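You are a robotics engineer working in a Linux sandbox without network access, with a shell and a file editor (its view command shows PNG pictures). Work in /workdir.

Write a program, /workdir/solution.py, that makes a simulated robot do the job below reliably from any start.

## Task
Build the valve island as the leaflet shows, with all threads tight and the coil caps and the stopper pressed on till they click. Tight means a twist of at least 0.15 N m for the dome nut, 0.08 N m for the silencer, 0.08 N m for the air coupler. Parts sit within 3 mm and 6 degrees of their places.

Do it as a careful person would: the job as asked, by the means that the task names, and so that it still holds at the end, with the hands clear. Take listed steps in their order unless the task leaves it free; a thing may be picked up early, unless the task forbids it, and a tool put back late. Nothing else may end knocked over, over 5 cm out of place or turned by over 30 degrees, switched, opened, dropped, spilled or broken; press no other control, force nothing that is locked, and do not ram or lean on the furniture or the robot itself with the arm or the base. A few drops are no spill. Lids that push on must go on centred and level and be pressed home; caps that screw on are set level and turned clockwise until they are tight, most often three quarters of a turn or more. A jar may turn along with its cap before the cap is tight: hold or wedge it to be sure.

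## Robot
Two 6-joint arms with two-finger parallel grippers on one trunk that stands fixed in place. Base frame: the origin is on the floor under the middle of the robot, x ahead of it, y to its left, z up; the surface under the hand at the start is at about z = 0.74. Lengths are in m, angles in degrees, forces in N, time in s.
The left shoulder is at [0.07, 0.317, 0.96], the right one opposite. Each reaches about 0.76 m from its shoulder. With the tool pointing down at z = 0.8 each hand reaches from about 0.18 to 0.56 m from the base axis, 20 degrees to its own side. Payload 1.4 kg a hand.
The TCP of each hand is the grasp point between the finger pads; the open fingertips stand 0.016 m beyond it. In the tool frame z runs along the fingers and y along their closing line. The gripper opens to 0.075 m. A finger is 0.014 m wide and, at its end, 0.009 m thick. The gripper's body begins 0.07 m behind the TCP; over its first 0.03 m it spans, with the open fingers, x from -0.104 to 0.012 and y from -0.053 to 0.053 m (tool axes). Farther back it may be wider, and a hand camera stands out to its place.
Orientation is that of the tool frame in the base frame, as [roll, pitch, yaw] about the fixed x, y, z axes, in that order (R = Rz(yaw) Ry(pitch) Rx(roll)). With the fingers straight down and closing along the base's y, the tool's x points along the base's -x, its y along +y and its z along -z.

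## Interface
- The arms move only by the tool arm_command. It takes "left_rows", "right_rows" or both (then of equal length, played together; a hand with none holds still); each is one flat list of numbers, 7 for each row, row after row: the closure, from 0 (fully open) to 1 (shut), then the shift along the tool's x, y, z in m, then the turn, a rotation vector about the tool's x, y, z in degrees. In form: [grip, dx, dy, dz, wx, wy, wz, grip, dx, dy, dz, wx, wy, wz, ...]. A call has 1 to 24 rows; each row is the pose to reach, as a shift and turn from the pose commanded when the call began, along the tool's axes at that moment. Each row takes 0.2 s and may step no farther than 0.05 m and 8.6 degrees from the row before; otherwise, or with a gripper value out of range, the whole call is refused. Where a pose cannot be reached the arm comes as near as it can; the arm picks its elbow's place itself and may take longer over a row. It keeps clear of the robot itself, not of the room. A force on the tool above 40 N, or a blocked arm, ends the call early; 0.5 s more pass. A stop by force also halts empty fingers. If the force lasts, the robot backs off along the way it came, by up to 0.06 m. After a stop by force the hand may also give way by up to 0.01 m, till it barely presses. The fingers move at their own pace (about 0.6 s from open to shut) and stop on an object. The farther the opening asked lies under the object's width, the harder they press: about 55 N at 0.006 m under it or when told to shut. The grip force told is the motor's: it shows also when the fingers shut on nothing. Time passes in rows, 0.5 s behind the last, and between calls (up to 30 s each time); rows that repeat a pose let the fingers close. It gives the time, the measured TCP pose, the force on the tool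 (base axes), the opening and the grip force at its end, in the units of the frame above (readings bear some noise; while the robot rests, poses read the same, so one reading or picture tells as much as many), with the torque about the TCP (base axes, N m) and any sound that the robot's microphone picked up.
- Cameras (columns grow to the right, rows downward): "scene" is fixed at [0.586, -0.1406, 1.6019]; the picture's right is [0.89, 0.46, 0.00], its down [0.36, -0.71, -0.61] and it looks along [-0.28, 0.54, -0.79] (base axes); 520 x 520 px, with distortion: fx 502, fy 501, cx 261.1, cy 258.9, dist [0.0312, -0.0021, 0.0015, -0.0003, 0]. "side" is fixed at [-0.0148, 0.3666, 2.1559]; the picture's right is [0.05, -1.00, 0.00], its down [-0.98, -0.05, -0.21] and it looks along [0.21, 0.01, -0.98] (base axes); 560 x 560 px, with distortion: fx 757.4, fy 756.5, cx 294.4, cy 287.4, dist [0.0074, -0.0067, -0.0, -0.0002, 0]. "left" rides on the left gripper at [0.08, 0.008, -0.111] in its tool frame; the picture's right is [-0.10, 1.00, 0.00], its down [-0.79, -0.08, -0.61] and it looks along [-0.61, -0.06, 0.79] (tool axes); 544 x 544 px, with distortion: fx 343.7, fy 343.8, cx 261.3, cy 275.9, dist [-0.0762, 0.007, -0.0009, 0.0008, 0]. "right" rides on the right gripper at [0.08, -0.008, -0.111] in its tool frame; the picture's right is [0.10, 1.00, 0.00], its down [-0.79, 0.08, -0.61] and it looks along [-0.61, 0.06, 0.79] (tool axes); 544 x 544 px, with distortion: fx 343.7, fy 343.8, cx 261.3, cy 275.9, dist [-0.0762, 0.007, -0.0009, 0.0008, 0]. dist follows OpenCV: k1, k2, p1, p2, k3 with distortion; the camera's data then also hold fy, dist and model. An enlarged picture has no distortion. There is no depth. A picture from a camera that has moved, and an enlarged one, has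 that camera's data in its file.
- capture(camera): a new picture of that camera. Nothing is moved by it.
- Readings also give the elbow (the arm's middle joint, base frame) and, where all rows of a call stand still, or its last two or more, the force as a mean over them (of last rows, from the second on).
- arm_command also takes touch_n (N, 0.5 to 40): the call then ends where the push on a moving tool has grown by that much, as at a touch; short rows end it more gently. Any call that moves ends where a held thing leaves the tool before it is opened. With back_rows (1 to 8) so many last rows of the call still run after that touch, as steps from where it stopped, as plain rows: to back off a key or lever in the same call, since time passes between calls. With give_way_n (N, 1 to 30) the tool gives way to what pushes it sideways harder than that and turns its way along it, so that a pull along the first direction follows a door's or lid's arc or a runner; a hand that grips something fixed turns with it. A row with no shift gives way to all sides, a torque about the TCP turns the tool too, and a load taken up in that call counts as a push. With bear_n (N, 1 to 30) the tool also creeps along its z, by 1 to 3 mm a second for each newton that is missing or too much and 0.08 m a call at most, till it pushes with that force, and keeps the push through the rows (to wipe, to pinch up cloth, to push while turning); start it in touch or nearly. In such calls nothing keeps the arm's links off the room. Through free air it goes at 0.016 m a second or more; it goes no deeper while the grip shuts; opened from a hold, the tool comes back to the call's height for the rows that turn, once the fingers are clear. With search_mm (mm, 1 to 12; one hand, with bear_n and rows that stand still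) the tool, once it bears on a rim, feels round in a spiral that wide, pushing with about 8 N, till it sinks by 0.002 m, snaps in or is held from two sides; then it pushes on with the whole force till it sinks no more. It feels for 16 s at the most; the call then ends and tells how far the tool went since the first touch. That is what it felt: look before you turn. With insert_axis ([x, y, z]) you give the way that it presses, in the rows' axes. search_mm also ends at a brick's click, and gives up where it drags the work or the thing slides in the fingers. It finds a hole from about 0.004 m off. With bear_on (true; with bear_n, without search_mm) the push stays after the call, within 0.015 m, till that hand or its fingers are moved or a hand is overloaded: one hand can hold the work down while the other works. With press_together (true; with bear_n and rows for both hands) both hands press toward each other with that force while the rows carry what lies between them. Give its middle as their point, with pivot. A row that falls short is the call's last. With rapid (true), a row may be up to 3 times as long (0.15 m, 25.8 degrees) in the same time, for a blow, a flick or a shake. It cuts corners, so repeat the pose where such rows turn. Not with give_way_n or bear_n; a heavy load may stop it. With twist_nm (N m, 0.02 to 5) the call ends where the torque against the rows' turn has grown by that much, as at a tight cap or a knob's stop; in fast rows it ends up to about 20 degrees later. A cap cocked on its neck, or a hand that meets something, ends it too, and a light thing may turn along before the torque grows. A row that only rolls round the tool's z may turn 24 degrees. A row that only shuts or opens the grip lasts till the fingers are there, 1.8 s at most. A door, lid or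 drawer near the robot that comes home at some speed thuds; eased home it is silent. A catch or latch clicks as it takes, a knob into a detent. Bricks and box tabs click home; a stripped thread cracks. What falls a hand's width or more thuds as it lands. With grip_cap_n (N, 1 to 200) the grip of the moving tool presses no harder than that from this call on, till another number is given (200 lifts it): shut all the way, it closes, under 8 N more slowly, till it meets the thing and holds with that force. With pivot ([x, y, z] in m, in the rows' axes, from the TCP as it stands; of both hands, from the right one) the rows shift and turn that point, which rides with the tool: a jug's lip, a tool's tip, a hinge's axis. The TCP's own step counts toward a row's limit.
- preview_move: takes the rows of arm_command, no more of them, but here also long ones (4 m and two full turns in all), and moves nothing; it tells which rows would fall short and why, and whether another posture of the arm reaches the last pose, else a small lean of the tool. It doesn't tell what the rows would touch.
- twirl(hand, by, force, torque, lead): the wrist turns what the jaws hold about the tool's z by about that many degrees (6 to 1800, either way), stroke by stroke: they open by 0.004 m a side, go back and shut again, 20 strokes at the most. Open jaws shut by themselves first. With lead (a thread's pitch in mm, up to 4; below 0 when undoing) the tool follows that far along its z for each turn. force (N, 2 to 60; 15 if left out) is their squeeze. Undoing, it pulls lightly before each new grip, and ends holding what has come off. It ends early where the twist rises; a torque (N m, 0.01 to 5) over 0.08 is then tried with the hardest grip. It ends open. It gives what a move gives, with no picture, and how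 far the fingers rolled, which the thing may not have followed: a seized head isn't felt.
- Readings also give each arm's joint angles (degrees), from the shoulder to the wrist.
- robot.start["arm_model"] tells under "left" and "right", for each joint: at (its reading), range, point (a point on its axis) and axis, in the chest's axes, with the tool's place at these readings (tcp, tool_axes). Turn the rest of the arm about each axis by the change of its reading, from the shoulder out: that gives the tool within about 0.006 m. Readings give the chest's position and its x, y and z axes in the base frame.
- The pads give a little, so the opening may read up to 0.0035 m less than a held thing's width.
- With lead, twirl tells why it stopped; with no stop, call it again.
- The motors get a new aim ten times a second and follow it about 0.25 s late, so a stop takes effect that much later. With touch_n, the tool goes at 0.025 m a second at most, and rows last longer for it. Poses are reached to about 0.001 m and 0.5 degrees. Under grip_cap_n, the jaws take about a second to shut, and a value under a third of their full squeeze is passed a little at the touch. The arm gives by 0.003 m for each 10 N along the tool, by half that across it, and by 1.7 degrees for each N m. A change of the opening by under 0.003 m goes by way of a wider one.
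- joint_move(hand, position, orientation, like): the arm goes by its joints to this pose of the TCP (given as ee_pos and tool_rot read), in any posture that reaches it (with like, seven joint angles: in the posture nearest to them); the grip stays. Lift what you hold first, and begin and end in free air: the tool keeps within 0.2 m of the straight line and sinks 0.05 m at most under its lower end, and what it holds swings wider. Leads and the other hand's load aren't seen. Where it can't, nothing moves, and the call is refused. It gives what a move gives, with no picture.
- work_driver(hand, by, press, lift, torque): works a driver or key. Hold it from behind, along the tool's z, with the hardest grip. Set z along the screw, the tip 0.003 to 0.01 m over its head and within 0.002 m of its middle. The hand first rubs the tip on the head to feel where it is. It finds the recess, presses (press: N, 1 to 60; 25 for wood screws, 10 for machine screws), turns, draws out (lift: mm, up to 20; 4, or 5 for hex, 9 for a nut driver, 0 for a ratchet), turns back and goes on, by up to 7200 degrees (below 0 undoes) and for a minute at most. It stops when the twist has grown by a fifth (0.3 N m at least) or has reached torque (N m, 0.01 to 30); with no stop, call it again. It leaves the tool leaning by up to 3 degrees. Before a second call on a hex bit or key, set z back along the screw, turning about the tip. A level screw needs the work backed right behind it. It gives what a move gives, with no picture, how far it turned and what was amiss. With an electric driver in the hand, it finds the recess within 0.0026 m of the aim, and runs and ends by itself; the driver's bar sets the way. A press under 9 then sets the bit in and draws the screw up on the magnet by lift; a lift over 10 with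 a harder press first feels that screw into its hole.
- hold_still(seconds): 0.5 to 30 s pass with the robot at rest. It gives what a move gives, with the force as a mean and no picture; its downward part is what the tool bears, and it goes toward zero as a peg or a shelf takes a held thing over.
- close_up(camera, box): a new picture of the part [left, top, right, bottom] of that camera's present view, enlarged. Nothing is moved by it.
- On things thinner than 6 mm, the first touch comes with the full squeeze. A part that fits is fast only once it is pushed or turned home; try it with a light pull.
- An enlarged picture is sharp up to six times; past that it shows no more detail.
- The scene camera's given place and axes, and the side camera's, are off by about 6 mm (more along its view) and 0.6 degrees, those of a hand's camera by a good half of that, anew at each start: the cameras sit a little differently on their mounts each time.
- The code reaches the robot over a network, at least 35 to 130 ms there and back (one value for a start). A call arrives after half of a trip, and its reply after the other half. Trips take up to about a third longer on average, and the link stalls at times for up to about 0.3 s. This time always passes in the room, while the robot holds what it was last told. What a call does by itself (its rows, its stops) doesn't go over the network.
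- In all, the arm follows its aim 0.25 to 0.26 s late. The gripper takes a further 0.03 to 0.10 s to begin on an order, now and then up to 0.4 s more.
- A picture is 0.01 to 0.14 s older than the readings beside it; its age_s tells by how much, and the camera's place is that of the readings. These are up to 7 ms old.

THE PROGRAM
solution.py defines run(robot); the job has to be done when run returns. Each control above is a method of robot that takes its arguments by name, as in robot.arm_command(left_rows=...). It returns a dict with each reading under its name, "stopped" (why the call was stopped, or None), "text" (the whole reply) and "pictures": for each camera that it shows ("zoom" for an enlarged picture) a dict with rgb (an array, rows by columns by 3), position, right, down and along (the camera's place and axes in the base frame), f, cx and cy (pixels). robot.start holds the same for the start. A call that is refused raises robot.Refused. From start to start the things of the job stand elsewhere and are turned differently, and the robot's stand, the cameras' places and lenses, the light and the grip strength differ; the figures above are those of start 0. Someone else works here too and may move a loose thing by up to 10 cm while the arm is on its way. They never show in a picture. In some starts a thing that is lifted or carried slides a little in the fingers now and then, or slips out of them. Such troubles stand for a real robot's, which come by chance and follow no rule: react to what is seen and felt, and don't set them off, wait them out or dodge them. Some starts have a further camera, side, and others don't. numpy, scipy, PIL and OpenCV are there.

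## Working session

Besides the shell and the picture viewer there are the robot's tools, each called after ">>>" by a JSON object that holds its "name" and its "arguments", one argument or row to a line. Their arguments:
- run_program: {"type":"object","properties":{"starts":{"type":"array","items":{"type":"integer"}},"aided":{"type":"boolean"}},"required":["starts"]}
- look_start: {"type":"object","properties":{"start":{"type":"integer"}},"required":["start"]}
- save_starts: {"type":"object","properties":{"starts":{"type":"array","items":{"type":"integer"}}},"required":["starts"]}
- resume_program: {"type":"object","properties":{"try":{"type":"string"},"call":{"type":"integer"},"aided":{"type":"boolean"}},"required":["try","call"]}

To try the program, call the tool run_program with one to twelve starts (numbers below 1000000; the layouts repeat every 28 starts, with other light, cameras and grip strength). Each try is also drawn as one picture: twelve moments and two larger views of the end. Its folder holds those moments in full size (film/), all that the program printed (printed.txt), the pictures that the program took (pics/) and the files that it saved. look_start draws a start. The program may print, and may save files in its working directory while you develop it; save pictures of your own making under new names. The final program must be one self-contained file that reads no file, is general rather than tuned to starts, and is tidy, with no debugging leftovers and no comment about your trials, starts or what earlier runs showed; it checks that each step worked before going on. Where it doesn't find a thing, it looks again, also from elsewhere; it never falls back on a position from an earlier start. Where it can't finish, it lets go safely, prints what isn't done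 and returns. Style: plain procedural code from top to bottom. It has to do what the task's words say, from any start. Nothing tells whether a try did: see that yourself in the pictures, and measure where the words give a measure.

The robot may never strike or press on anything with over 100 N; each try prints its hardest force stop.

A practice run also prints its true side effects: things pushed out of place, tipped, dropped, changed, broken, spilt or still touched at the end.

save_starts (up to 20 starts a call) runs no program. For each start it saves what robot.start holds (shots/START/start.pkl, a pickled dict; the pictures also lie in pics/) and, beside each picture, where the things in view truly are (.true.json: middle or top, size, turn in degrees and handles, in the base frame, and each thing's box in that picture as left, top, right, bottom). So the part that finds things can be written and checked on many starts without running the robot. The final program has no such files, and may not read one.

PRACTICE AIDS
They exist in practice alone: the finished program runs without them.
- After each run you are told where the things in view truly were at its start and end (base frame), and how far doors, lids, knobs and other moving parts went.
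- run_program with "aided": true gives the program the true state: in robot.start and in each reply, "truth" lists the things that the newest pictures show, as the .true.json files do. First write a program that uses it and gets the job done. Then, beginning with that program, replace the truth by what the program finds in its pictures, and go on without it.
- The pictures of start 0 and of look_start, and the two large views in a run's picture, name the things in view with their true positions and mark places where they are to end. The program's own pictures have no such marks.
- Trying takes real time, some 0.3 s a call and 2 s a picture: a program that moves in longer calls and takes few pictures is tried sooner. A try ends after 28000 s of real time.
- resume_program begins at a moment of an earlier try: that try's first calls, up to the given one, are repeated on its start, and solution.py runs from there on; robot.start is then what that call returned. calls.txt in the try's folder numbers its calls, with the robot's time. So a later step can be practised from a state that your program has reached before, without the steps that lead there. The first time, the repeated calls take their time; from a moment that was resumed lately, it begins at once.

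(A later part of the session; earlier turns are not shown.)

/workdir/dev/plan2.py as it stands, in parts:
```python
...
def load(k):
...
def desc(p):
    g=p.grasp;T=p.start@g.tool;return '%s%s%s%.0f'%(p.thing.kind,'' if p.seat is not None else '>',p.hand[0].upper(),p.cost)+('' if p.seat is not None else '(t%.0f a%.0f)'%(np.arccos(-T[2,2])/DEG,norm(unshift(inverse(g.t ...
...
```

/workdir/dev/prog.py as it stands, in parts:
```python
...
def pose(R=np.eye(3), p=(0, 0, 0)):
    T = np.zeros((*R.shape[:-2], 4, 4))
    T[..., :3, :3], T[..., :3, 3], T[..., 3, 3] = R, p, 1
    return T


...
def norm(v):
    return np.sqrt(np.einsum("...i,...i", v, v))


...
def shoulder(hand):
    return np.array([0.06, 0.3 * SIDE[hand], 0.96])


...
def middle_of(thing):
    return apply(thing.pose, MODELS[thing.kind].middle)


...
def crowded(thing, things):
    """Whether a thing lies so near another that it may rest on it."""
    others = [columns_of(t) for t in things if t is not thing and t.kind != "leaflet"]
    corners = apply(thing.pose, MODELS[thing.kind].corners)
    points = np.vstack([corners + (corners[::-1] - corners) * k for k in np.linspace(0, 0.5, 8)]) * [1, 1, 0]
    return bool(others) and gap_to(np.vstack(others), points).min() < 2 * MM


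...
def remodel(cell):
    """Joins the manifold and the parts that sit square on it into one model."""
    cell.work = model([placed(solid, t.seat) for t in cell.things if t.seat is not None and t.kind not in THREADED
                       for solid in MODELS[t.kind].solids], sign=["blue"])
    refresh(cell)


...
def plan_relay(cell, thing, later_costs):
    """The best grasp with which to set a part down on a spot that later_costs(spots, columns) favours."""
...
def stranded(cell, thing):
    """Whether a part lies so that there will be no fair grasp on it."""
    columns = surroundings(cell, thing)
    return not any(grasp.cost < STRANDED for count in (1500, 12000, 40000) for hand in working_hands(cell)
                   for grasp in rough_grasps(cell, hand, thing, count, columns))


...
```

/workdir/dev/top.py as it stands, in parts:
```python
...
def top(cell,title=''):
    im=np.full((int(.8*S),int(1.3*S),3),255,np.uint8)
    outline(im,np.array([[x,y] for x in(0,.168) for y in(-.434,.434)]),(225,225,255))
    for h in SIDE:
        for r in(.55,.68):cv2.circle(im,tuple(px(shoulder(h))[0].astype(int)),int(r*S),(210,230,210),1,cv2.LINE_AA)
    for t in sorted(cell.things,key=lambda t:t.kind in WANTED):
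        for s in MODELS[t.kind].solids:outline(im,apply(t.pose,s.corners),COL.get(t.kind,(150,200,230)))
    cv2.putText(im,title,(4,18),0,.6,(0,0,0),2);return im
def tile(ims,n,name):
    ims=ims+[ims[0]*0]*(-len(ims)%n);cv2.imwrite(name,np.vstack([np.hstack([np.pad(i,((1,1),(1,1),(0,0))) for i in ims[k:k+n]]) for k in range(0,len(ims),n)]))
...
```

```bash
cd /workdir; cat dev/top.py; cat dev/full.py; cat dev/rig.py; python dev/sm.py 037 | cut -c1-220
```

```text
from plan2 import *
COL=dict(manifold=(170,170,170),gasket=(0,160,0),valve=(255,120,0),bar=(0,0,0),nut=(0,160,200),coil=(90,0,90),cap=(0,120,255),silencer=(60,90,160),coupler=(120,120,0),stopper=(0,0,255),driver=(80,200,120),holder=(130,110,100),leaflet=(235,235,235))
S=430
def px(p):p=np.atleast_2d(p);return np.c_[(0.7-p[:,1])*S,(0.86-p[:,0])*S]
def outline(im,pts,col,th=-1):
    h=cv2.convexHull((px(pts)*16).astype(np.int32))
    cv2.fillConvexPoly(im,h,col,cv2.LINE_AA,4) if th<0 else cv2.polylines(im,[h],True,col,th,cv2.LINE_AA,4)
def top(cell,title=''):
    im=np.full((int(.8*S),int(1.3*S),3),255,np.uint8)
    outline(im,np.array([[x,y] for x in(0,.168) for y in(-.434,.434)]),(225,225,255))
    for h in SIDE:
        for r in(.55,.68):cv2.circle(im,tuple(px(shoulder(h))[0].astype(int)),int(r*S),(210,230,210),1,cv2.LINE_AA)
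    for t in sorted(cell.things,key=lambda t:t.kind in WANTED):
        for s in MODELS[t.kind].solids:outline(im,apply(t.pose,s.corners),COL.get(t.kind,(150,200,230)))
    cv2.putText(im,title,(4,18),0,.6,(0,0,0),2);return im
def tile(ims,n,name):
    ims=ims+[ims[0]*0]*(-len(ims)%n);cv2.imwrite(name,np.vstack([np.hstack([np.pad(i,((1,1),(1,1),(0,0))) for i in ims[k:k+n]]) for k in range(0,len(ims),n)]))
if __name__=='__main__':tile([top(load(int(k)),k) for k in sys.argv[1:]],3,'/workdir/dev/top.png')
from rig import *
run=guarded(prog.run)
# development wrapper: logs calls, keeps pictures with their cameras, saves checkpoints
import os;os.environ['OMP_NUM_THREADS']=os.environ['OPENBLAS_NUM_THREADS']='1'
import sys,time,pickle,json,traceback,copy
sys.path.insert(0,'/workdir/dev')
import numpy as np,cv2,types
cv2.setNumThreads(1)
import build
prog=types.ModuleType('prog');sys.modules['prog']=prog;SRC=build.source();open('prog_used.py','w').write(SRC);exec(compile(SRC,os.path.abspath('prog_used.py'),'exec'),prog.__dict__)
from prog import *
np.set_printoptions(precision=2,suppress=True,linewidth=200)
LOG=open('log.txt','w');T0=time.time()
G=types.SimpleNamespace(calls=0,clock=0,truth=None,n=0,last=None)
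def log(*a):
    print('[%d %.0f/%.0f/%.0f]'%(G.calls,G.clock,time.time()-T0,time.process_time()),*a,file=LOG);LOG.flush()
class Proxy:
    def __init__(s,r):s.r=r;s.start=r.start;s.Refused=r.Refused;G.truth=r.start.get('truth');s.f=open('texts.txt','w')
    def __getattr__(s,n):
        f=getattr(s.r,n)
        def call(**k):
            try:r=f(**k)
            finally:G.calls+=1
            G.clock=r.get('clock',G.clock);G.truth=r.get('truth') or G.truth;G.last=r
            print(G.calls,n,{a:(len(b)//7 if 'rows' in a and isinstance(b,list) else b) for a,b in k.items()},'\n',r['text'] if n not in('capture','close_up') else '',file=s.f);s.f.flush()
            if r.get('stopped'):log('  STOP',n,r['stopped'])
            if 'heard:' in r['text']:log('  HEARD',r['text'].partition('heard:')[2].partition('\n')[0])
            return r
        return call
def keep(name,obj):pickle.dump(obj,open(name+'.pkl','wb'))
def snap(cell):
    c=copy.copy(cell);c.robot=None;return c
def pack(v):
    u=copy.copy(v);u.rgb=cv2.imencode('.jpg',v.rgb,[1,97,cv2.IMWRITE_JPEG_SAMPLING_FACTOR,cv2.IMWRITE_JPEG_SAMPLING_FACTOR_444])[1];u.hidden=cv2.imencode('.png',v.hidden)[1];return u
def light(cell):
    c=snap(cell);c.work=None;c.lenses={k:Record(**{**vars(l),'rgb':np.zeros((len(l.rgb),1,3),np.uint8),'hidden':np.zeros((len(l.rgb),1),np.uint8)}) for k,l in c.lenses.items()};return c
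def hook(name):
    def deco(w):
        f=getattr(prog,name);g=lambda *a,**k:w(f,*a,**k);setattr(prog,name,g);globals()[name]=g;return g
    return deco
DRIVES=open('drives.pkl','wb');os.makedirs('m',exist_ok=True)
NAME={id(m):k for k,m in MODELS.items()}
@hook('fit_edges')
def _(f,*a,**k):
    r=f(*a,**k)
    if r is not None and (getattr(G,'fit',None) is None or r.quality>G.fit.quality):G.fit=r
    return r
@hook('learn_fit')
def _(f,*a,**k):
    G.strain=f(*a,**k);return G.strain
@hook('measure')
def _(f,cell,view,shape,place,*a,**k):
    G.n+=1;G.fit=None;G.strain=-1;name='work' if shape is cell.work else NAME.get(id(shape),'fingers');before=inverse(camera_pose(cell,view.hand))@place(cell.x)
    keep('m/%03d'%G.n,dict(cell=light(cell),view=pack(view),name=name,others=a[0] if a else k.get('others',()),call=G.calls))
    r=f(cell,view,shape,place,*a,**k);after=inverse(camera_pose(cell,view.hand))@place(cell.x);d=unshift(inverse(before)@after)
    im=view.rgb[:,:,::-1].copy();im[view.hidden>0]=im[view.hidden>0]*.8+[40,0,0]
    if G.fit is not None:
        for p in project(view,apply(G.fit.pose,G.fit.edges.points)):cv2.circle(im,tuple(int(round(x*16)) for x in p),12,(0,0,255) if r is None else (255,0,255),-1,cv2.LINE_AA,4)
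    cv2.imwrite('m/%03d_%s.jpg'%(G.n,name),im)
    log('  measure',G.n,name,'OK' if r else 'FAIL','q %.2f sup %d strain %.1f'%((G.fit.quality,G.fit.found.sum(),G.strain) if G.fit else (0,0,0)),'moved',d[:3]/MM,d[3:]/DEG)
    return r
@hook('drive')
def _(f,cell,hand,rows,*a,**k):
    arm=cell.arms[hand];b=dict(hand=hand,q0=arm.q,aim0=arm.aim,lag0=arm.lag.copy(),lean0=arm.lean,t0=cell.clock,rows=[(r.q,r.push) for r in rows],opt=k,load=len(arm.load))
    r=f(cell,hand,rows,*a,**k);pickle.dump(dict(b,q1=arm.q,aim1=arm.aim,lag1=arm.lag.copy(),t1=cell.clock,extra=cell.extra,F=arm.force),DRIVES);DRIVES.flush();e=(forward(hand,arm.q)-forward(hand,rows[-1].q))[:3,3]
    log('  drive',hand,len(rows),k or '','err',e/MM,'dq',(arm.q-rows[-1].q)/DEG,'F',arm.force,'Mz %.2f'%arm.moment[2],'w %.1f'%(arm.width/MM),'z %.1f'%((tool_pose(cell,hand)[2,3]-TABLE)/MM),'T' if cell.extra>SETTLING_TIME else '');return r
def guarded(f):
    def run(robot):
        try:f(Proxy(robot))
        except Exception:log(traceback.format_exc());print(traceback.format_exc()[-600:])
        import resource;log('end rss',resource.getrusage(0).ru_maxrss//1024)
    return run
def checkpoint(name,cell,**k):
    keep('ck_'+name,dict(cell=snap(cell),calls=G.calls,**k));log('CHECKPOINT',name,G.calls)
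def restore(robot,path):
    d=pickle.load(open('/workdir/runs/'+path+'.pkl','rb'));d['cell'].robot=robot;d['cell'].clock=robot.start['clock']-time.process_time();G.calls=d['calls'];return Record(**d)
def brief(cell,plan):
    e=seat_error(cell,plan.seat);arm=cell.arms[plan.hand]
    return 'off %s %s F %s M %s w %.1f'%(e[:3]/MM,e[3:]/DEG,arm.force,arm.moment,arm.width/MM)
def pl(p):return 'plan %s %s cost %.1f w %.0f tilt %.0f %s'%(p.thing.kind,p.hand,p.cost,p.grasp.site.width/MM,np.arccos(-(p.start@p.grasp.tool)[2,2])/DEG,'relay askew %.0f'%(norm(unshift(inverse(p.grasp.tool)@p.grasp.squared)[3:])/DEG) if p.seat is None else '') if p else 'no plan'

START=int(os.getcwd().split('start')[-1]) if 'start' in os.getcwd() else 0
def where(t):return '%s %s up %s'%(t.kind,np.round(t.pose[:3,3]/MM-[0,0,740]),t.pose[2,:3])
@hook('plan_move')
def _(f,cell,*a,**k):
    p=f(cell,*a,**k);log(pl(p),where(p.thing) if p else '');return p
@hook('work_on')
def _(f,cell,seat):
    log('WORK',seat.kind,seat.pose[:2,3]/MM);G.seat=seat
    try:return f(cell,seat)
    except Exception as e:
        log('MISHAP',repr(e),'in',[x.name for x in traceback.extract_tb(e.__traceback__) if x.name not in('_','<lambda>')][1:]);keep('mishap%d'%G.calls,light(cell));raise
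@hook('enter')
def _(f,cell,plan,*a):
    G.plan=plan;G.looks=0;r=f(cell,plan,*a);log('ENTERED',plan.thing.kind,'tries',G.looks//2,brief(cell,plan));return r
@hook('look_at_seat')
def _(f,cell,*a,**k):
    r=f(cell,*a,**k);G.looks+=1;log('  seat',brief(cell,G.plan));return r
@hook('check_seat')
def _(f,cell,hand,thing,*a):
    seat=pose(thing.seat[:3,:3],a[0].pose[:3,3])
    try:return f(cell,hand,thing,*a)
    finally:e=seat_error(cell,seat);log('CHECK',thing.kind,e[:3]/MM,e[3:]/DEG,'manifold',cell.x[MANIFOLD]/[MM,MM,DEG])
@hook('shut_on')
def _(f,cell,hand,thing,place,*a):
    o=cell.arms[hand].width;d=(inverse(tool_pose(cell,hand))@thing.pose)
    try:return f(cell,hand,thing,place,*a)
    finally:log('  shut',thing.kind,'from %.1f to %.1f (%.1f)'%(o/MM,cell.arms[hand].width/MM,place.width/MM),'site in tool',apply(d,place.point)/MM)
@hook('take_stock')
def _(f,cell,view,*a):
    old=list(cell.things);G.stock=getattr(G,'stock',0)+1;keep('stock%02d'%G.stock,dict(cell=light(cell),view=pack(view)));r=f(cell,view,*a)
    gone=[t for t in old if all(t is not u for u in cell.things)];new=[t for t in cell.things if all(t is not u for u in old)]
    log('STOCK',G.stock,view.hand,'gone',[where(t) for t in gone],'new',[where(t) for t in new] if len(new)<9 else len(new),'missing',{k:n-sum(t.kind==k for t in cell.things) for k,n in WANTED.items() if n!=sum(t.kind==k for t in cell.things)});return r
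@hook('plan_stroke')
def _(f,cell,*a):
    r=f(cell,*a);log(' stroke',r.hand,'angle %.0f tilt %.0f w %.0f'%(r.angle/DEG,np.arccos(-r.grip[2,2])/DEG,r.site.width/MM),'manifold',cell.x[MANIFOLD]/[MM,MM,DEG]);return r
@hook('turn_held')
def _(f,cell,hand,thing,*a,**k):
    T=tool_pose(cell,hand);r=f(cell,hand,thing,*a,**k);d=unshift(tool_pose(cell,hand)@inverse(T))[5];d=d if d<.5 else d-2*np.pi;thing.total=getattr(thing,'total',0)-d
    e=seat_error(cell,thing.seat);log(' turned %.0f total %.0f'%(-d/DEG,thing.total/DEG),'twist %.2f'%a[2],r,'off',e[:3]/MM,e[3:5]/DEG,'F',cell.arms[hand].force,'M',cell.arms[hand].moment,'w %.1f'%(cell.arms[hand].width/MM));return r
@hook('start_thread')
def _(f,cell,hand,thing):
    G.pull=tool_pose(cell,hand)[2,3];return f(cell,hand,thing)
@hook('let_go')
def _(f,cell,hand,thing):
    if getattr(G,'pull',None):log(' PULL rose %.1f'%((tool_pose(cell,hand)[2,3]-G.pull)/MM),'F',cell.arms[hand].force);G.pull=None
    return f(cell,hand,thing)
@hook('plan_release')
def _(f,cell,hand,*a):
    r=f(cell,hand,*a)
    if cell.holder:log('release cost %.1f'%r.cost,*(() if r.cost==np.inf else (np.round(r.pose[:2,3]/MM),'lean %.0f up %.1f'%(np.arccos(min(r.pose[2,2],1))/DEG,r.rest[2,2]))))
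    return r
@hook('recover')
def _(f,cell):
    log('RECOVER')
    try:return f(cell)
    except Exception as e:log('MISHAP',repr(e),'in',[x.name for x in traceback.extract_tb(e.__traceback__) if x.name not in('_','<lambda>')][1:]);raise
@hook('finish_seat')
def _(f,cell,seat):
    keep('ck%02d'%[s is seat for s in itertools.chain(*STEPS)].index(True),dict(cell=light(cell),calls=G.calls));r=f(cell,seat);log('DONE',seat.kind);return r
@hook('take_inventory')
def _(f,cell):
    f(cell);log('OPENED')
def resume(robot,run,n):
    d=pickle.load(open('/workdir/runs/%s/ck%02d.pkl'%(run,n),'rb'));cell=d['cell'];cell.robot=robot;cell.clock=robot.start['clock']-time.process_time();G.calls=d['calls'];remodel(cell);return cell
@hook('push_part')
def _(f,cell,thing,*a):
    log('WORK push',where(thing));keep('push%d'%G.calls,light(cell))
    try:r=f(cell,thing,*a);log('PUSHED',r,[where(t) for t in loose_parts(cell,thing.kind)]);return r
    except Exception as e:
        log('MISHAP',repr(e),'in',[x.name for x in traceback.extract_tb(e.__traceback__) if x.name not in('_','<lambda>')][1:]);keep('mishap%d'%G.calls,light(cell));raise
@hook('plan_push')
def _(f,cell,*a):
    P=f(cell,*a)
    if P.cost==np.inf:log('no push');return P
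    log('plan push',P.hand,'cost %.1f'%P.cost,np.round(P.way/MM),'fingers' if P.pick is None else 'bar x%.0f pick %.1f'%(P.pick.grasp.site.point[0]/MM,P.pick.cost));return P
@hook('sweep')
def _(f,cell,P,held):
    log('SWEEP cost %.1f'%P.cost,np.round(P.way/MM),'tilt %.0f'%(np.arccos(-P.path[2][2,2])/DEG),'slope %.0f'%(-np.arcsin((P.path[2]@held_pose(cell))[2,0])/DEG));return f(cell,P,held)
@hook('bring_nearer')
def _(f,cell,thing):
    log('WORK near',where(thing));keep('near%d'%G.calls,light(cell))
    try:return f(cell,thing)
    except Exception as e:
        log('MISHAP',repr(e),'in',[x.name for x in traceback.extract_tb(e.__traceback__) if x.name not in('_','<lambda>')][1:]);raise
@hook('take')
def _(f,cell,p):
    if time.process_time()>LIMIT:raise KeyError('CPU limit')
    log(' take',p.thing.kind,p.hand,'gcost %.1f'%p.grasp.cost);return f(cell,p)
@hook('survey')
def _(f,cell):
    if time.process_time()>LIMIT:raise KeyError('CPU limit')
    return f(cell)
LIMIT=900
037_start168 t=3067/5716/669  open64 gas(!73 the fingers missed the bar<take_bar,take> !73 the fingers missed the bar<take_bar,take> s.. !145 a pose was out of reach<arrive,travel> s.. e2) gas(e2) gas(r11) val val(e3) va
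037_start169 t=2667/5363/533  open92 gas gas gas(r12) val(r8) val(r6) val(r6) bar(e5) nut(15x2313) nut(r11 16x2123) coi coi coi(r6) cap cap cap sil(10x1079) sil(r8 8x1078) cou(r36 !957 the fingers are held up on their wa
037_start170 t=3308/5899/660  open96 gas(s s..) gas gas(r20 !220 the fingers are held up on their way down<fetch,take> s r22 r21 !253 stopped in row 21 (left hand): the arm was blo<arrive,travel> s r24 s r18) val val(r5 
037_start171 t=2732/5202/534  open221 gas(s !88 stopped in row 9 (right hand): the held thing <arrive,travel> s !161 the gasket does not go onto its seat<fetch> s) gas gas(s s s) val val(r6) val(r9) bar(!362 no grasp is 
037_start172 t=2821/5414/548  open96 gas(e2) gas(!142 the gasket does not go onto its seat<fetch> s) gas(r14) val(r8 e3) val(r9) val(r6) bar(r16 r16) nut(21x2332) nut(23x2129) coi coi coi cap cap cap(r12) sil(r10 e2 15x1
037_start173 t=2442/5592/518  open98 gas gas gas(e2) val val(r10) val(r11) bar(r13 r15 !268 the bar does not sit right<> s) nut(e3 !320 the thread of the nut has not caught<> s e2 367  thud, thud 15x2143) nut(14x2153) co
037_start174 t=2484/5045/821  open101 gas gas(e2) gas(r14) val(r11) val(r8 e3) val(r12) bar(e7) nut(16x2309) nut(16x2140) coi coi(r8) | push !711 no grasp is open on a coil<> s !726 no grasp is open on a coil<> s !749 no
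037_start175 t=2173/4448/364  open52 gas gas gas(r12 e2) val(e2) val(r6 !169 stopped in row 4 (left hand): the held thing l<take,glide> s e4) val(r7 e2) bar nut(14x2328) nut(16x2145) coi(e2) coi coi(r6) cap cap cap sil(1
037_start176 t=2468/4965/465  open175 gas gas gas val val(r7) val(r32 s r9 !253 stopped in row 1 (right hand): the held thing <arrive,travel> s..) bar(r10 r11 e2) nut(14x2317) nut(16x2135) coi coi coi(e3) cap cap cap(r11
037_start177 t=2528/4926/467  open95 gas gas gas(r15) val val(r8) val(r6) bar(e2) nut(15x2341) nut(r17 r20 s !412 no grasp is open on a nut<> s r22 22x2135) coi(r6 s) coi(r6) coi(r6) cap cap cap sil(10x1090) sil(9x1080) 
037_start178 t=2219/5173/944  open99 gas gas gas(!117 the gasket is not in the fingers as it was<fetch,take> s) val val(e7) val(r6) bar(r20 e2) nut(15x2319) nut(17x2135) coi(r6) coi(r6) coi(r6 e2) cap cap | push r33 s r1
037_start179 t=2277/4631/388  open96 gas(e3) gas gas(e6) val val val(r7) bar(e2) nut(14x2325) nut(r10 !413 the fingers missed the nut<fetch,take> s r14 20x2126) coi coi(r8) coi(r5) cap cap cap(762  pop) sil(11x1078) sil(
```

```bash
cd /workdir; cp -r src src_bak11; sed -n 255,268p src/j_grasps.py; cat dev/t.py; cat dev/plan2.py | head -40; python dev/sm.py 037 | sed -n '7p;11p' | cut -c1-900; grep -n "def crowded" -A12 src/g_finding.py
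```

```text
    return sorted((grasp for grasp in grasps if grasp.promise < np.inf), key=lambda grasp: grasp.promise)[:6]


def free_spots(cell, kind, columns):
    """Poses at some places amid the things on the table, well apart, with room round them and within easy reach."""
    count, tried = (24, 1500) if kind == "bar" else (9, 500)
    places = table_places(cell.bench, (-0.42, 0.42), (-0.08, 0.24), 0.015)
    reach = np.array([norm((places - shoulder(hand))[:, :2]) for hand in working_hands(cell)])
    merits = np.minimum(gap_to(columns, places + [0, 0, 2 * MM]), 0.08) - 0.25 * abs(reach - 0.38).min(0)
    merits += 0.015 * (reach.max(0) < 0.5) - (places[:, 0] < 0.25) + 0.005 * cell.random.random(len(places))
    inside = (places[:, :2] @ cell.ground[:, :2].T + cell.ground[:, 2]).max(1) < -0.035
    spots = []
    for place in places[inside][np.argsort(-merits[inside])[:tried]]:
        if len(spots) < count and all(norm(place - spot) > 0.07 for spot in spots):
from util import *
import glob,sys
from multiprocessing import Pool
def one(a):
    run,n=a;d=mload(run,n);c=d.cell;v=d.view;c.work=MODELS['manifold']
    import copy;c2=copy.deepcopy(c)
    f0=measure(c2,v,MODELS['bar'],lambda x:part_pose(c2,x),d.others)
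    if not f0:return None
    c.things=list(d.others);t=Record(kind='bar',pose=part_pose(c),seat=None);t0=time.time()
    f=measure_part(c,v,t)
    return run[-3:],n,end_merit(f0),f and end_merit(f),(inverse(part_pose(c2))@part_pose(c))[0,3]/MM,time.time()-t0,len(ends_found(f0))
jobs=[(f.split('/')[3],int(f.split('/')[-1][:3])) for f in sorted(glob.glob('/workdir/runs/03[57]_*/m/*_bar.jpg'))]
jobs=[j for j in jobs if not(j[0][-3:] in('144','159','166') and j[1]%3)]
print(len(jobs))
res=[r for r in Pool(2).map(one,jobs) if r]
for r in res:
    if r[3] is None or abs(r[4])>.01 or r[3]<0:print(r[0],r[1],'%.0f/%d'%(r[2],r[6]),r[3] and '%.0f'%r[3],'dx %.1f'%r[4],end=' | ')
print(np.mean([r[5] for r in res]))
from util import *
def load(k):
    cell=pickle.load(open(f'/workdir/dev/inv/{k}.pkl','rb'))
    for a in cell.arms.values():a.easy_elbow=40*DEG
    fix=truth(k)[0].pose@inverse(cell.things[0].pose)
    for t in cell.things:t.pose=fix@t.pose
    set_manifold(cell,cell.things[0].pose,MM);cell.bench=fix@cell.bench
    for t in truth(k)[1:]:
        if shortfall(cell,t.kind)>0 and all(norm((middle_of(t)-middle_of(u))[:2])>.025 for u in cell.things if u.kind==t.kind):cell.things.append(t)
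    cell.ground=ConvexHull(np.vstack([apply(t.pose,MODELS[t.kind].corners)[:,:2] for t in cell.things if t.kind!='leaflet'])).equations
    return cell
def desc(p):
    g=p.grasp;T=p.start@g.tool;return '%s%s%s%.0f'%(p.thing.kind,'' if p.seat is not None else '>',p.hand[0].upper(),p.cost)+('' if p.seat is not None else '(t%.0f a%.0f)'%(np.arccos(-T[2,2])/DEG,norm(unshift(inverse(g.tool)@g.squared)[3:])/DEG))
def one(k):
    cell=load(k);s='';t0=time.time();M=cell.things[0].pose;n=0
    for st in STEPS:
        for seat in st:
            c=loose_parts(cell,seat.kind)
            if not c:
                cell.things.append(Record(kind=seat.kind,pose=M@seat.pose,seat=seat.pose));s+=' ?'+seat.kind;continue
            for i in range(4):
                p=plan_move(cell,c,seat)
                if p is None:t=c[0];s+=' %s--(%.2f,%.2f)'%(seat.kind,*t.pose[:2,3]);break
                t=p.thing
                if p.cost>(9 if p.seat is not None else 17):s+=' '+desc(p)
                if p.seat is not None:break
                cols=obstacles(cell,[t]);spots=free_spots(cell,t.kind,cols);r=plan_release(cell,p.hand,t,p.grasp.squared,p.grasp.site.width,spots,onward_costs(cell,seat,spots,cols),cols)
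                t.pose=r.rest;n+=1;s+='L' if r.rest[2,2]<.9 else ''
            t.seat=seat.pose;t.pose=M@seat.pose
    return '%d %d relays %.0fs'%(k,n,time.time()-t0)+s
if __name__=='__main__':
    from multiprocessing import Pool
    for r in Pool(2).imap(one,[int(a) for a in sys.argv[1:]] or range(28)):print(r,flush=True)
037_start174 t=2484/5045/821  open101 gas gas(e2) gas(r14) val(r11) val(r8 e3) val(r12) bar(e7) nut(16x2309) nut(16x2140) coi coi(r8) | push !711 no grasp is open on a coil<> s !726 no grasp is open on a coil<> s !749 no grasp is open on a coil<> s r27 !779 no grasp is open on a coil<> s r28 !808 no grasp is open on a coil<> s r30 !834 a pose was out of reach<look_at,travel> !834 a pose was out of reach<look_at,travel> s r30 !872 no grasp is open on a coil<> s !887 no grasp is open on a coil<> s r33 !907 a pose was out of reach<arrive,travel> s r35 !929 a pose was out of reach<look_at,travel> !929 a pose was out of reach<look_at,travel> s r38 !956 a pose was out of reach<arrive,travel> s r39 !976 a pose was out of reach<arrive,travel> s !991 no grasp is open on a coil<>
037_start178 t=2219/5173/944  open99 gas gas gas(!117 the gasket is not in the fingers as it was<fetch,take> s) val val(e7) val(r6) bar(r20 e2) nut(15x2319) nut(17x2135) coi(r6) coi(r6) coi(r6 e2) cap cap | push r33 s r19 !774 no grasp is open on a cap<> s r43 s r27 !799 no grasp is open on a cap<> s r48 !820 no grasp is open on a cap<> s r49 s !837 no grasp is open on a cap<> s r50 s !857 no grasp is open on a cap<> s r53 s r63 !879 no grasp is open on a cap<> s r54 s r27 r36 !907 no grasp is open on a cap<> s !919 no grasp is open on a cap<> s !931 no grasp is open on a cap<> s !943 no grasp is open on a cap<> s s !961 no grasp is open on a cap<> s s !973 no grasp is open on a cap<>
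258:def crowded(thing, things):
259-    """Whether a thing lies so near another that it may rest on it."""
260-    others = [columns_of(t) for t in things if t is not thing and t.kind != "leaflet"]
261-    corners = apply(thing.pose, MODELS[thing.kind].corners)
262-    points = np.vstack([corners + (corners[::-1] - corners) * k for k in np.linspace(0, 0.5, 8)]) * [1, 1, 0]
263-    return bool(others) and gap_to(np.vstack(others), points).min() < 2 * MM
```

```bash
cd /workdir; cat > dev/t2.py <<'E'
from top import *
ims=[]
for p in ['037_start174/push57','037_start178/ck00','037_start178/mishap774']:
    c=pickle.load(open('/workdir/runs/%s.pkl'%p,'rb'));c=c['cell'] if isinstance(c,dict) else c;remodel(c);ims.append(top(c,p))
    print(p,[(t.kind,*np.round(middle_of(t)[:2]/MM).astype(int),round(t.pose[2,2],1)) for t in c.things if t.seat is None])
tile(ims,3,'/workdir/dev/top.png')
E
OMP_NUM_THREADS=1 timeout 100 python dev/t2.py | sed 's/np.int64//g;s/np.float64//g'
```

```text
037_start174/push57 [('leaflet', (694), (-301), (1.0)), ('wide rest', (605), (237), (1.0)), ('holder', (556), (-89), (1.0)), ('long rest', (520), (-10), (1.0)), ('driver', (386), (-285), (-0.1)), ('valve', (751), (128), (1.0)), ('valve', (639), (83), (1.0)), ('valve', (697), (-17), (1.0)), ('gasket', (578), (134), (1.0)), ('gasket', (577), (300), (1.0)), ('gasket', (710), (200), (1.0)), ('coil', (315), (63), (1.0)), ('cap', (418), (-104), (1.0)), ('stopper', (736), (53), (1.0)), ('silencer', (638), (-134), (1.0)), ('coil', (204), (-65), (1.0)), ('cap', (301), (-211), (1.0)), ('silencer', (261), (15), (1.0)), ('cap', (198), (-274), (1.0)), ('coupler', (435), (212), (1.0)), ('bar', (404), (-177), (1.0)), ('coil', (154), (-128), (1.0)), ('nut', (365), (122), (1.0)), ('nut', (279), (-93), (1.0))]
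037_start178/ck00 [('leaflet', (816), (202), (1.0)), ('wide rest', (259), (110), (1.0)), ('holder', (585), (58), (1.0)), ('long rest', (508), (23), (1.0)), ('driver', (793), (-134), (-0.1)), ('valve', (347), (292), (1.0)), ('valve', (526), (249), (1.0)), ('valve', (361), (154), (1.0)), ('gasket', (437), (280), (1.0)), ('gasket', (215), (47), (1.0)), ('coil', (527), (-216), (1.0)), ('silencer', (538), (-303), (1.0)), ('stopper', (548), (-98), (1.0)), ('coil', (611), (-361), (1.0)), ('cap', (483), (-253), (1.0)), ('coil', (410), (-192), (1.0)), ('silencer', (618), (-222), (1.0)), ('cap', (660), (-232), (1.0)), ('coupler', (404), (54), (1.0)), ('cap', (692), (-137), (0.0)), ('gasket', (176), (45), (1.0)), ('bar', (669), (-135), (1.0)), ('nut', (526), (168), (1.0)), ('nut', (335), (-108), (1.0))]
037_start178/mishap774 [('leaflet', (816), (202), (1.0)), ('wide rest', (259), (110), (1.0)), ('holder', (585), (58), (1.0)), ('long rest', (508), (23), (1.0)), ('driver', (793), (-134), (-0.1)), ('silencer', (538), (-303), (1.0)), ('stopper', (548), (-98), (1.0)), ('silencer', (618), (-222), (1.0)), ('coupler', (404), (54), (1.0)), ('cap', (717), (-99), (-0.0))]
```

View /workdir/dev/top.png

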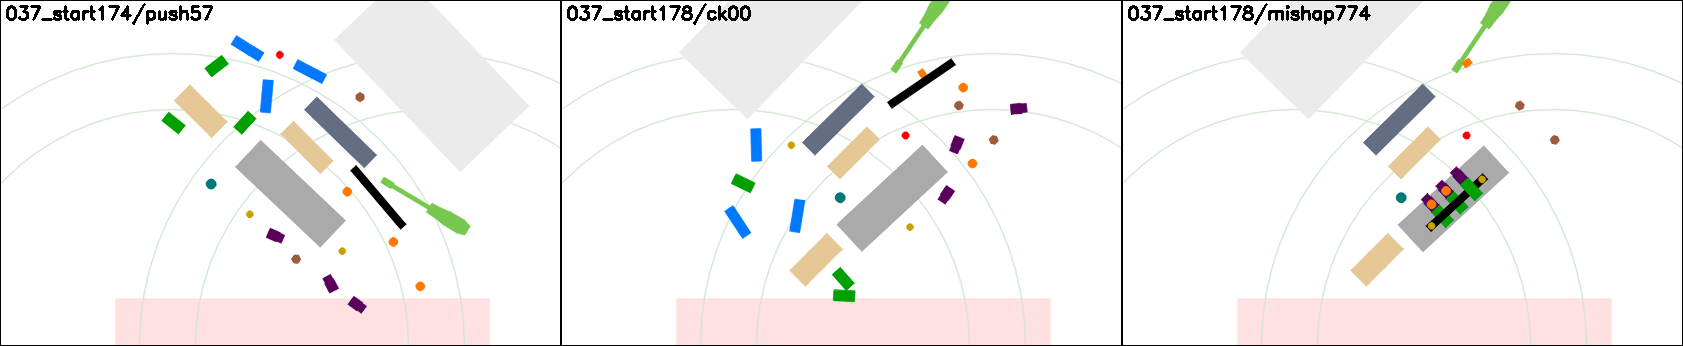

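```bash
cd /workdir; cat > dev/t2.py <<'E'
from top import *
c=pickle.load(open('/workdir/runs/037_start178/ck00.pkl','rb'))['cell'];remodel(c);c.tried=[]
t=[t for t in c.things if t.kind=='cap' and t.pose[2,2]<.5][0]
seat=next(s for s in SEATS if s.kind=='cap')
for i in range(2):
    t0=time.time();p=plan_relay(c,t,functools.partial(onward_costs,c,seat));print(p.cost,p.cost<1e9 and (desc(p),p.grasp.cost),time.time()-t0)
print(crowded(t,c.things),stranded(c,t))
for k in range(28):
    c=load(k);print(k,[(t.kind,int(min(norm((middle_of(t)-shoulder(h))[:2]) for h in SIDE)/MM),int(middle_of(t)[0]/MM),crowded(t,c.things)) for t in c.things if t.kind in WANTED and t.pose[2,2]<.9 and t.kind not in('gasket','bar')],end=' ')
E
OMP_NUM_THREADS=1 timeout 200 python dev/t2.py; ls -d runs/*_start{10,38,66,94,150}; grep -n "WORK bar" -A28 runs/037_start178/log.txt | cut -c1-190 | head -40
```

```text
37.35274267234722 ('cap>R37(t46 a0)', np.float64(5.525113270620725)) 2.8691799640655518
37.54875404669825 ('cap>R38(t45 a0)', np.float64(5.771665279385677)) 3.025026321411133
True False
0 [] 1 [('coupler', 555, 533, np.False_)] 2 [] 3 [('stopper', 547, 558, np.False_)] 4 [] 5 [] 6 [('stopper', 722, 736, np.False_)] 7 [('nut', 290, 270, np.False_)] 8 [('cap', 479, 539, np.False_)] 9 [] 10 [('stopper', 527, 542, np.False_), ('cap', 652, 691, np.False_)] 11 [] 12 [] 13 [] 14 [] 15 [] 16 [] 17 [('cap', 347, 316, np.True_), ('nut', 287, 336, np.False_)] 18 [('silencer', 428, 324, np.True_)] 19 [] 20 [] 21 [] 22 [] 23 [] 24 [] 25 [] 26 [] 27 [] runs/011_start10
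runs/032_start66
332:[268 491/1169/137] WORK bar [  0. -12.]
333-[268 491/1184/142] plan bar left cost 20.0 w 16 tilt 49 relay askew 13 bar [ 669. -135.   -0.] up [-0. -0.  1.]
334-[268 491/1184/142]  take bar left gcost 11.4
335-[269 506/1194/142]   drive right 20  err [ 1.17 -7.84 -0.44] dq [ 0.2  1.1 -0.9 -0.8  0.3 -0.1] F [-0.5 -0.5 -0.4] Mz 0.02 w 25.6 z 269.4 
336-[271 514/1199/142]   drive left 33  err [-6.69  0.03  1.76] dq [-0.32 -1.32  1.73  0.14 -0.24 -0.73] F [-2.3  1.7 -0.2] Mz -0.01 w 38.8 z 181.4 
337-[272 517/1201/142]   drive left 9  err [2.72 1.96 2.22] dq [ 0.28  0.07 -0.54  0.23  0.18  0.8 ] F [ 0.5 -0.2  0.8] Mz 0.05 w 38.8 z 55.1 
338-[273 517/1205/142]   measure 127 bar OK q 0.85 sup 170 strain 3.0 moved [-4.1  -4.2  -1.62] [ 0.08 -0.06  0.02]
339-[274 519/1206/142]   drive left 7  err [2.55 0.52 4.78] dq [ 0.2  -0.12 -0.62  0.33 -0.07  0.51] F [-2.8  0.8  0.7] Mz 0.01 w 38.8 z 33.1 
340-[275 519/1208/143]   measure 128 bar OK q 0.80 sup 123 strain 0.2 moved [-0.38 -0.19 -0.12] [ 0.06  0.06 -0.03]
341-[276 522/1210/143]   drive left 6  err [ 1.04 -0.3   0.  ] dq [-0.04  0.73 -1.57  0.9   0.26  0.05] F [-3.2  1.9  0.8] Mz 0.06 w 38.8 z 17.6 
342-[277 522/1211/143]   shut bar from 38.8 to 15.4 (16.0) site in tool [ 4.34 -0.72 12.04]
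343-[278 524/1213/143]   drive left 4  err [ -6.4    4.87 -18.23] dq [ 0.12  2.26 -1.92  2.41 -0.16 -0.09] F [ 0.3 -0.6 -3. ] Mz 0.00 w 15.4 z 35.1 
344-[279 524/1215/143]   measure 129 bar OK q 0.89 sup 18 strain 2.6 moved [-1.09 -0.12  2.1 ] [ 0.19 -0.74  0.15]
345-[279 524/1216/144] release cost 6.2 [431. 226.] lean 0 up 1.0
346-[281 532/1226/144]   drive left 25  err [ 7.62 -3.18 -3.42] dq [-0.31  0.97  0.95 -4.83 -1.38  0.88] F [-0.6  0.2  0.2] Mz 0.02 w 15.4 z 33.4 
347-[282 532/1229/145]   measure 130 bar OK q 0.83 sup 15 strain 0.0 moved [-0.46 -0.19  0.33] [0.06 0.25 0.16]
348-[283 534/1231/145]   drive left 6  err [ 0.43 -2.29  1.41] dq [-0.06  0.01 -0.02 -0.09 -0.77  0.54] F [-0.5 -0.5  4. ] Mz 0.02 w 15.4 z 15.8 
349-[285 536/1234/145]   drive left 4  err [ 1.92 -0.78  1.75] dq [-0.08  0.03 -0.47  0.32 -0.34  0.41] F [ 0.5  0.7 -1.9] Mz -0.02 w 32.7 z 42.5 
350:[285 536/1234/145] WORK bar [  0. -12.]
351-[285 536/1234/145] plan bar left cost 4.2 w 16 tilt 25  bar [432. 223.   0.] up [0. 0. 1.]
352-[285 536/1234/145]  take bar left gcost 1.3
353-[286 540/1236/145]   drive left 14  err [-1.76 -1.5  -0.73] dq [ 0.   -0.07  0.37 -0.23 -0.57  0.15] F [-1.2  0.4  0. ] Mz 0.01 w 39.2 z 52.2 
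354-[287 540/1238/145]   measure 131 bar OK q 0.70 sup 154 strain 0.5 moved [-1.22  0.25 -0.21] [-0.04  0.25  0.2 ]
355-[288 542/1240/145]   drive left 6  err [-0.12 -0.38 -0.25] dq [-0.12  0.01  0.05 -0.1   0.15  0.13] F [-0.6 -0.7  0.9] Mz 0.03 w 39.2 z 29.8 
356-[289 542/1242/146]   measure 132 bar OK q 0.75 sup 206 strain 1.1 moved [ 0.44  0.05 -0.59] [-0.05 -0.1   0.01]
357-[290 545/1243/146]   drive left 5  err [ 0.46 -0.22 -0.19] dq [-0.02 -0.01  0.11 -0.32  0.03  0.2 ] F [-0.5 -0.4  2.5] Mz 0.03 w 39.2 z 17.8 
358-[291 546/1245/146]   shut bar from 39.2 to 15.5 (16.0) site in tool [ 2.39 -0.29 14.2 ]
359-[292 548/1246/146]   drive left 4  err [-3.17  0.31 -1.13] dq [ 0.02  0.14  0.03  0.61 -0.06  0.01] F [-0.5 -0.8 -2.1] Mz 0.02 w 15.5 z 51.5 
360-[293 548/1248/146]   measure 133 bar OK q 0.87 sup 178 strain 1.8 moved [ 0.73 -0.09 -0.59] [ 0.02 -0.39 -0.03]
361-[294 553/1254/146]   drive left 17  err [ -1.49   2.64 -14.24] dq [ 0.17  1.76 -0.01 -0.17 -0.27 -0.02] F [ 0.  0. -1.] Mz 0.05 w 15.5 z 96.9 T
362-[295 553/1255/146]   measure 134 work OK q 0.82 sup 495 strain 1.5 moved [0.8  0.44 0.32] [-0.03 -0.11  0.23]
363-[296 553/1259/147]   measure 135 work OK q 0.83 sup 558 strain 12.7 moved [-0.43  0.04 -0.03] [-0.02  0.06  0.06]
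364-[296 553/1260/147]   measure 136 bar OK q 0.89 sup 171 strain 0.4 moved [ 0.17  0.01 -0.27] [ 0.06 -0.04  0.03]
365-[296 553/1260/147]   seat off [-3.89  1.86 20.62] [2.77 1.75 1.03] F [ 0.  0. -1.] M [0.04 0.04 0.05] w 15.5
366-[297 556/1261/147]   drive left 2  err [ 1.8  -0.28 -5.85] dq [ 0.23  0.85 -0.13 -0.63 -0.3   0.01] F [ 0.2 -1.9 -1.5] Mz -0.01 w 15.5 z 92.9 
367-[298 556/1263/148]   measure 137 work OK q 0.82 sup 589 strain 0.6 moved [ 0.18 -0.29  0.35] [-0.03 -0.03  0.01]
368-[298 556/1264/148]   measure 138 bar OK q 0.88 sup 170 strain 0.1 moved [ 0.06 -0.   -0.1 ] [ 0.04 -0.01  0.01]
369-[298 556/1264/148]   seat off [ 0.99  1.96 16.57] [0.97 0.26 0.64] F [ 0.2 -1.9 -1.5] M [ 0.04  0.   -0.01] w 15.5
370-[299 558/1268/148]   drive left 4  err [ 1.32 -1.62  4.74] dq [-0.02 -0.1  -0.93  0.82  0.03  0.06] F [-1.1  0.5  3.6] Mz 0.08 w 15.5 z 89.8 
371-[300 558/1269/148]   measure 139 work OK q 0.82 sup 600 strain 0.7 moved [ 0.45 -0.23  0.49] [-0.02 -0.06  0.08]ls: cannot access 'runs/*_start38': No such file or directory
ls: cannot access 'runs/*_start94': No such file or directory
ls: cannot access 'runs/*_start150': No such file or directory
```

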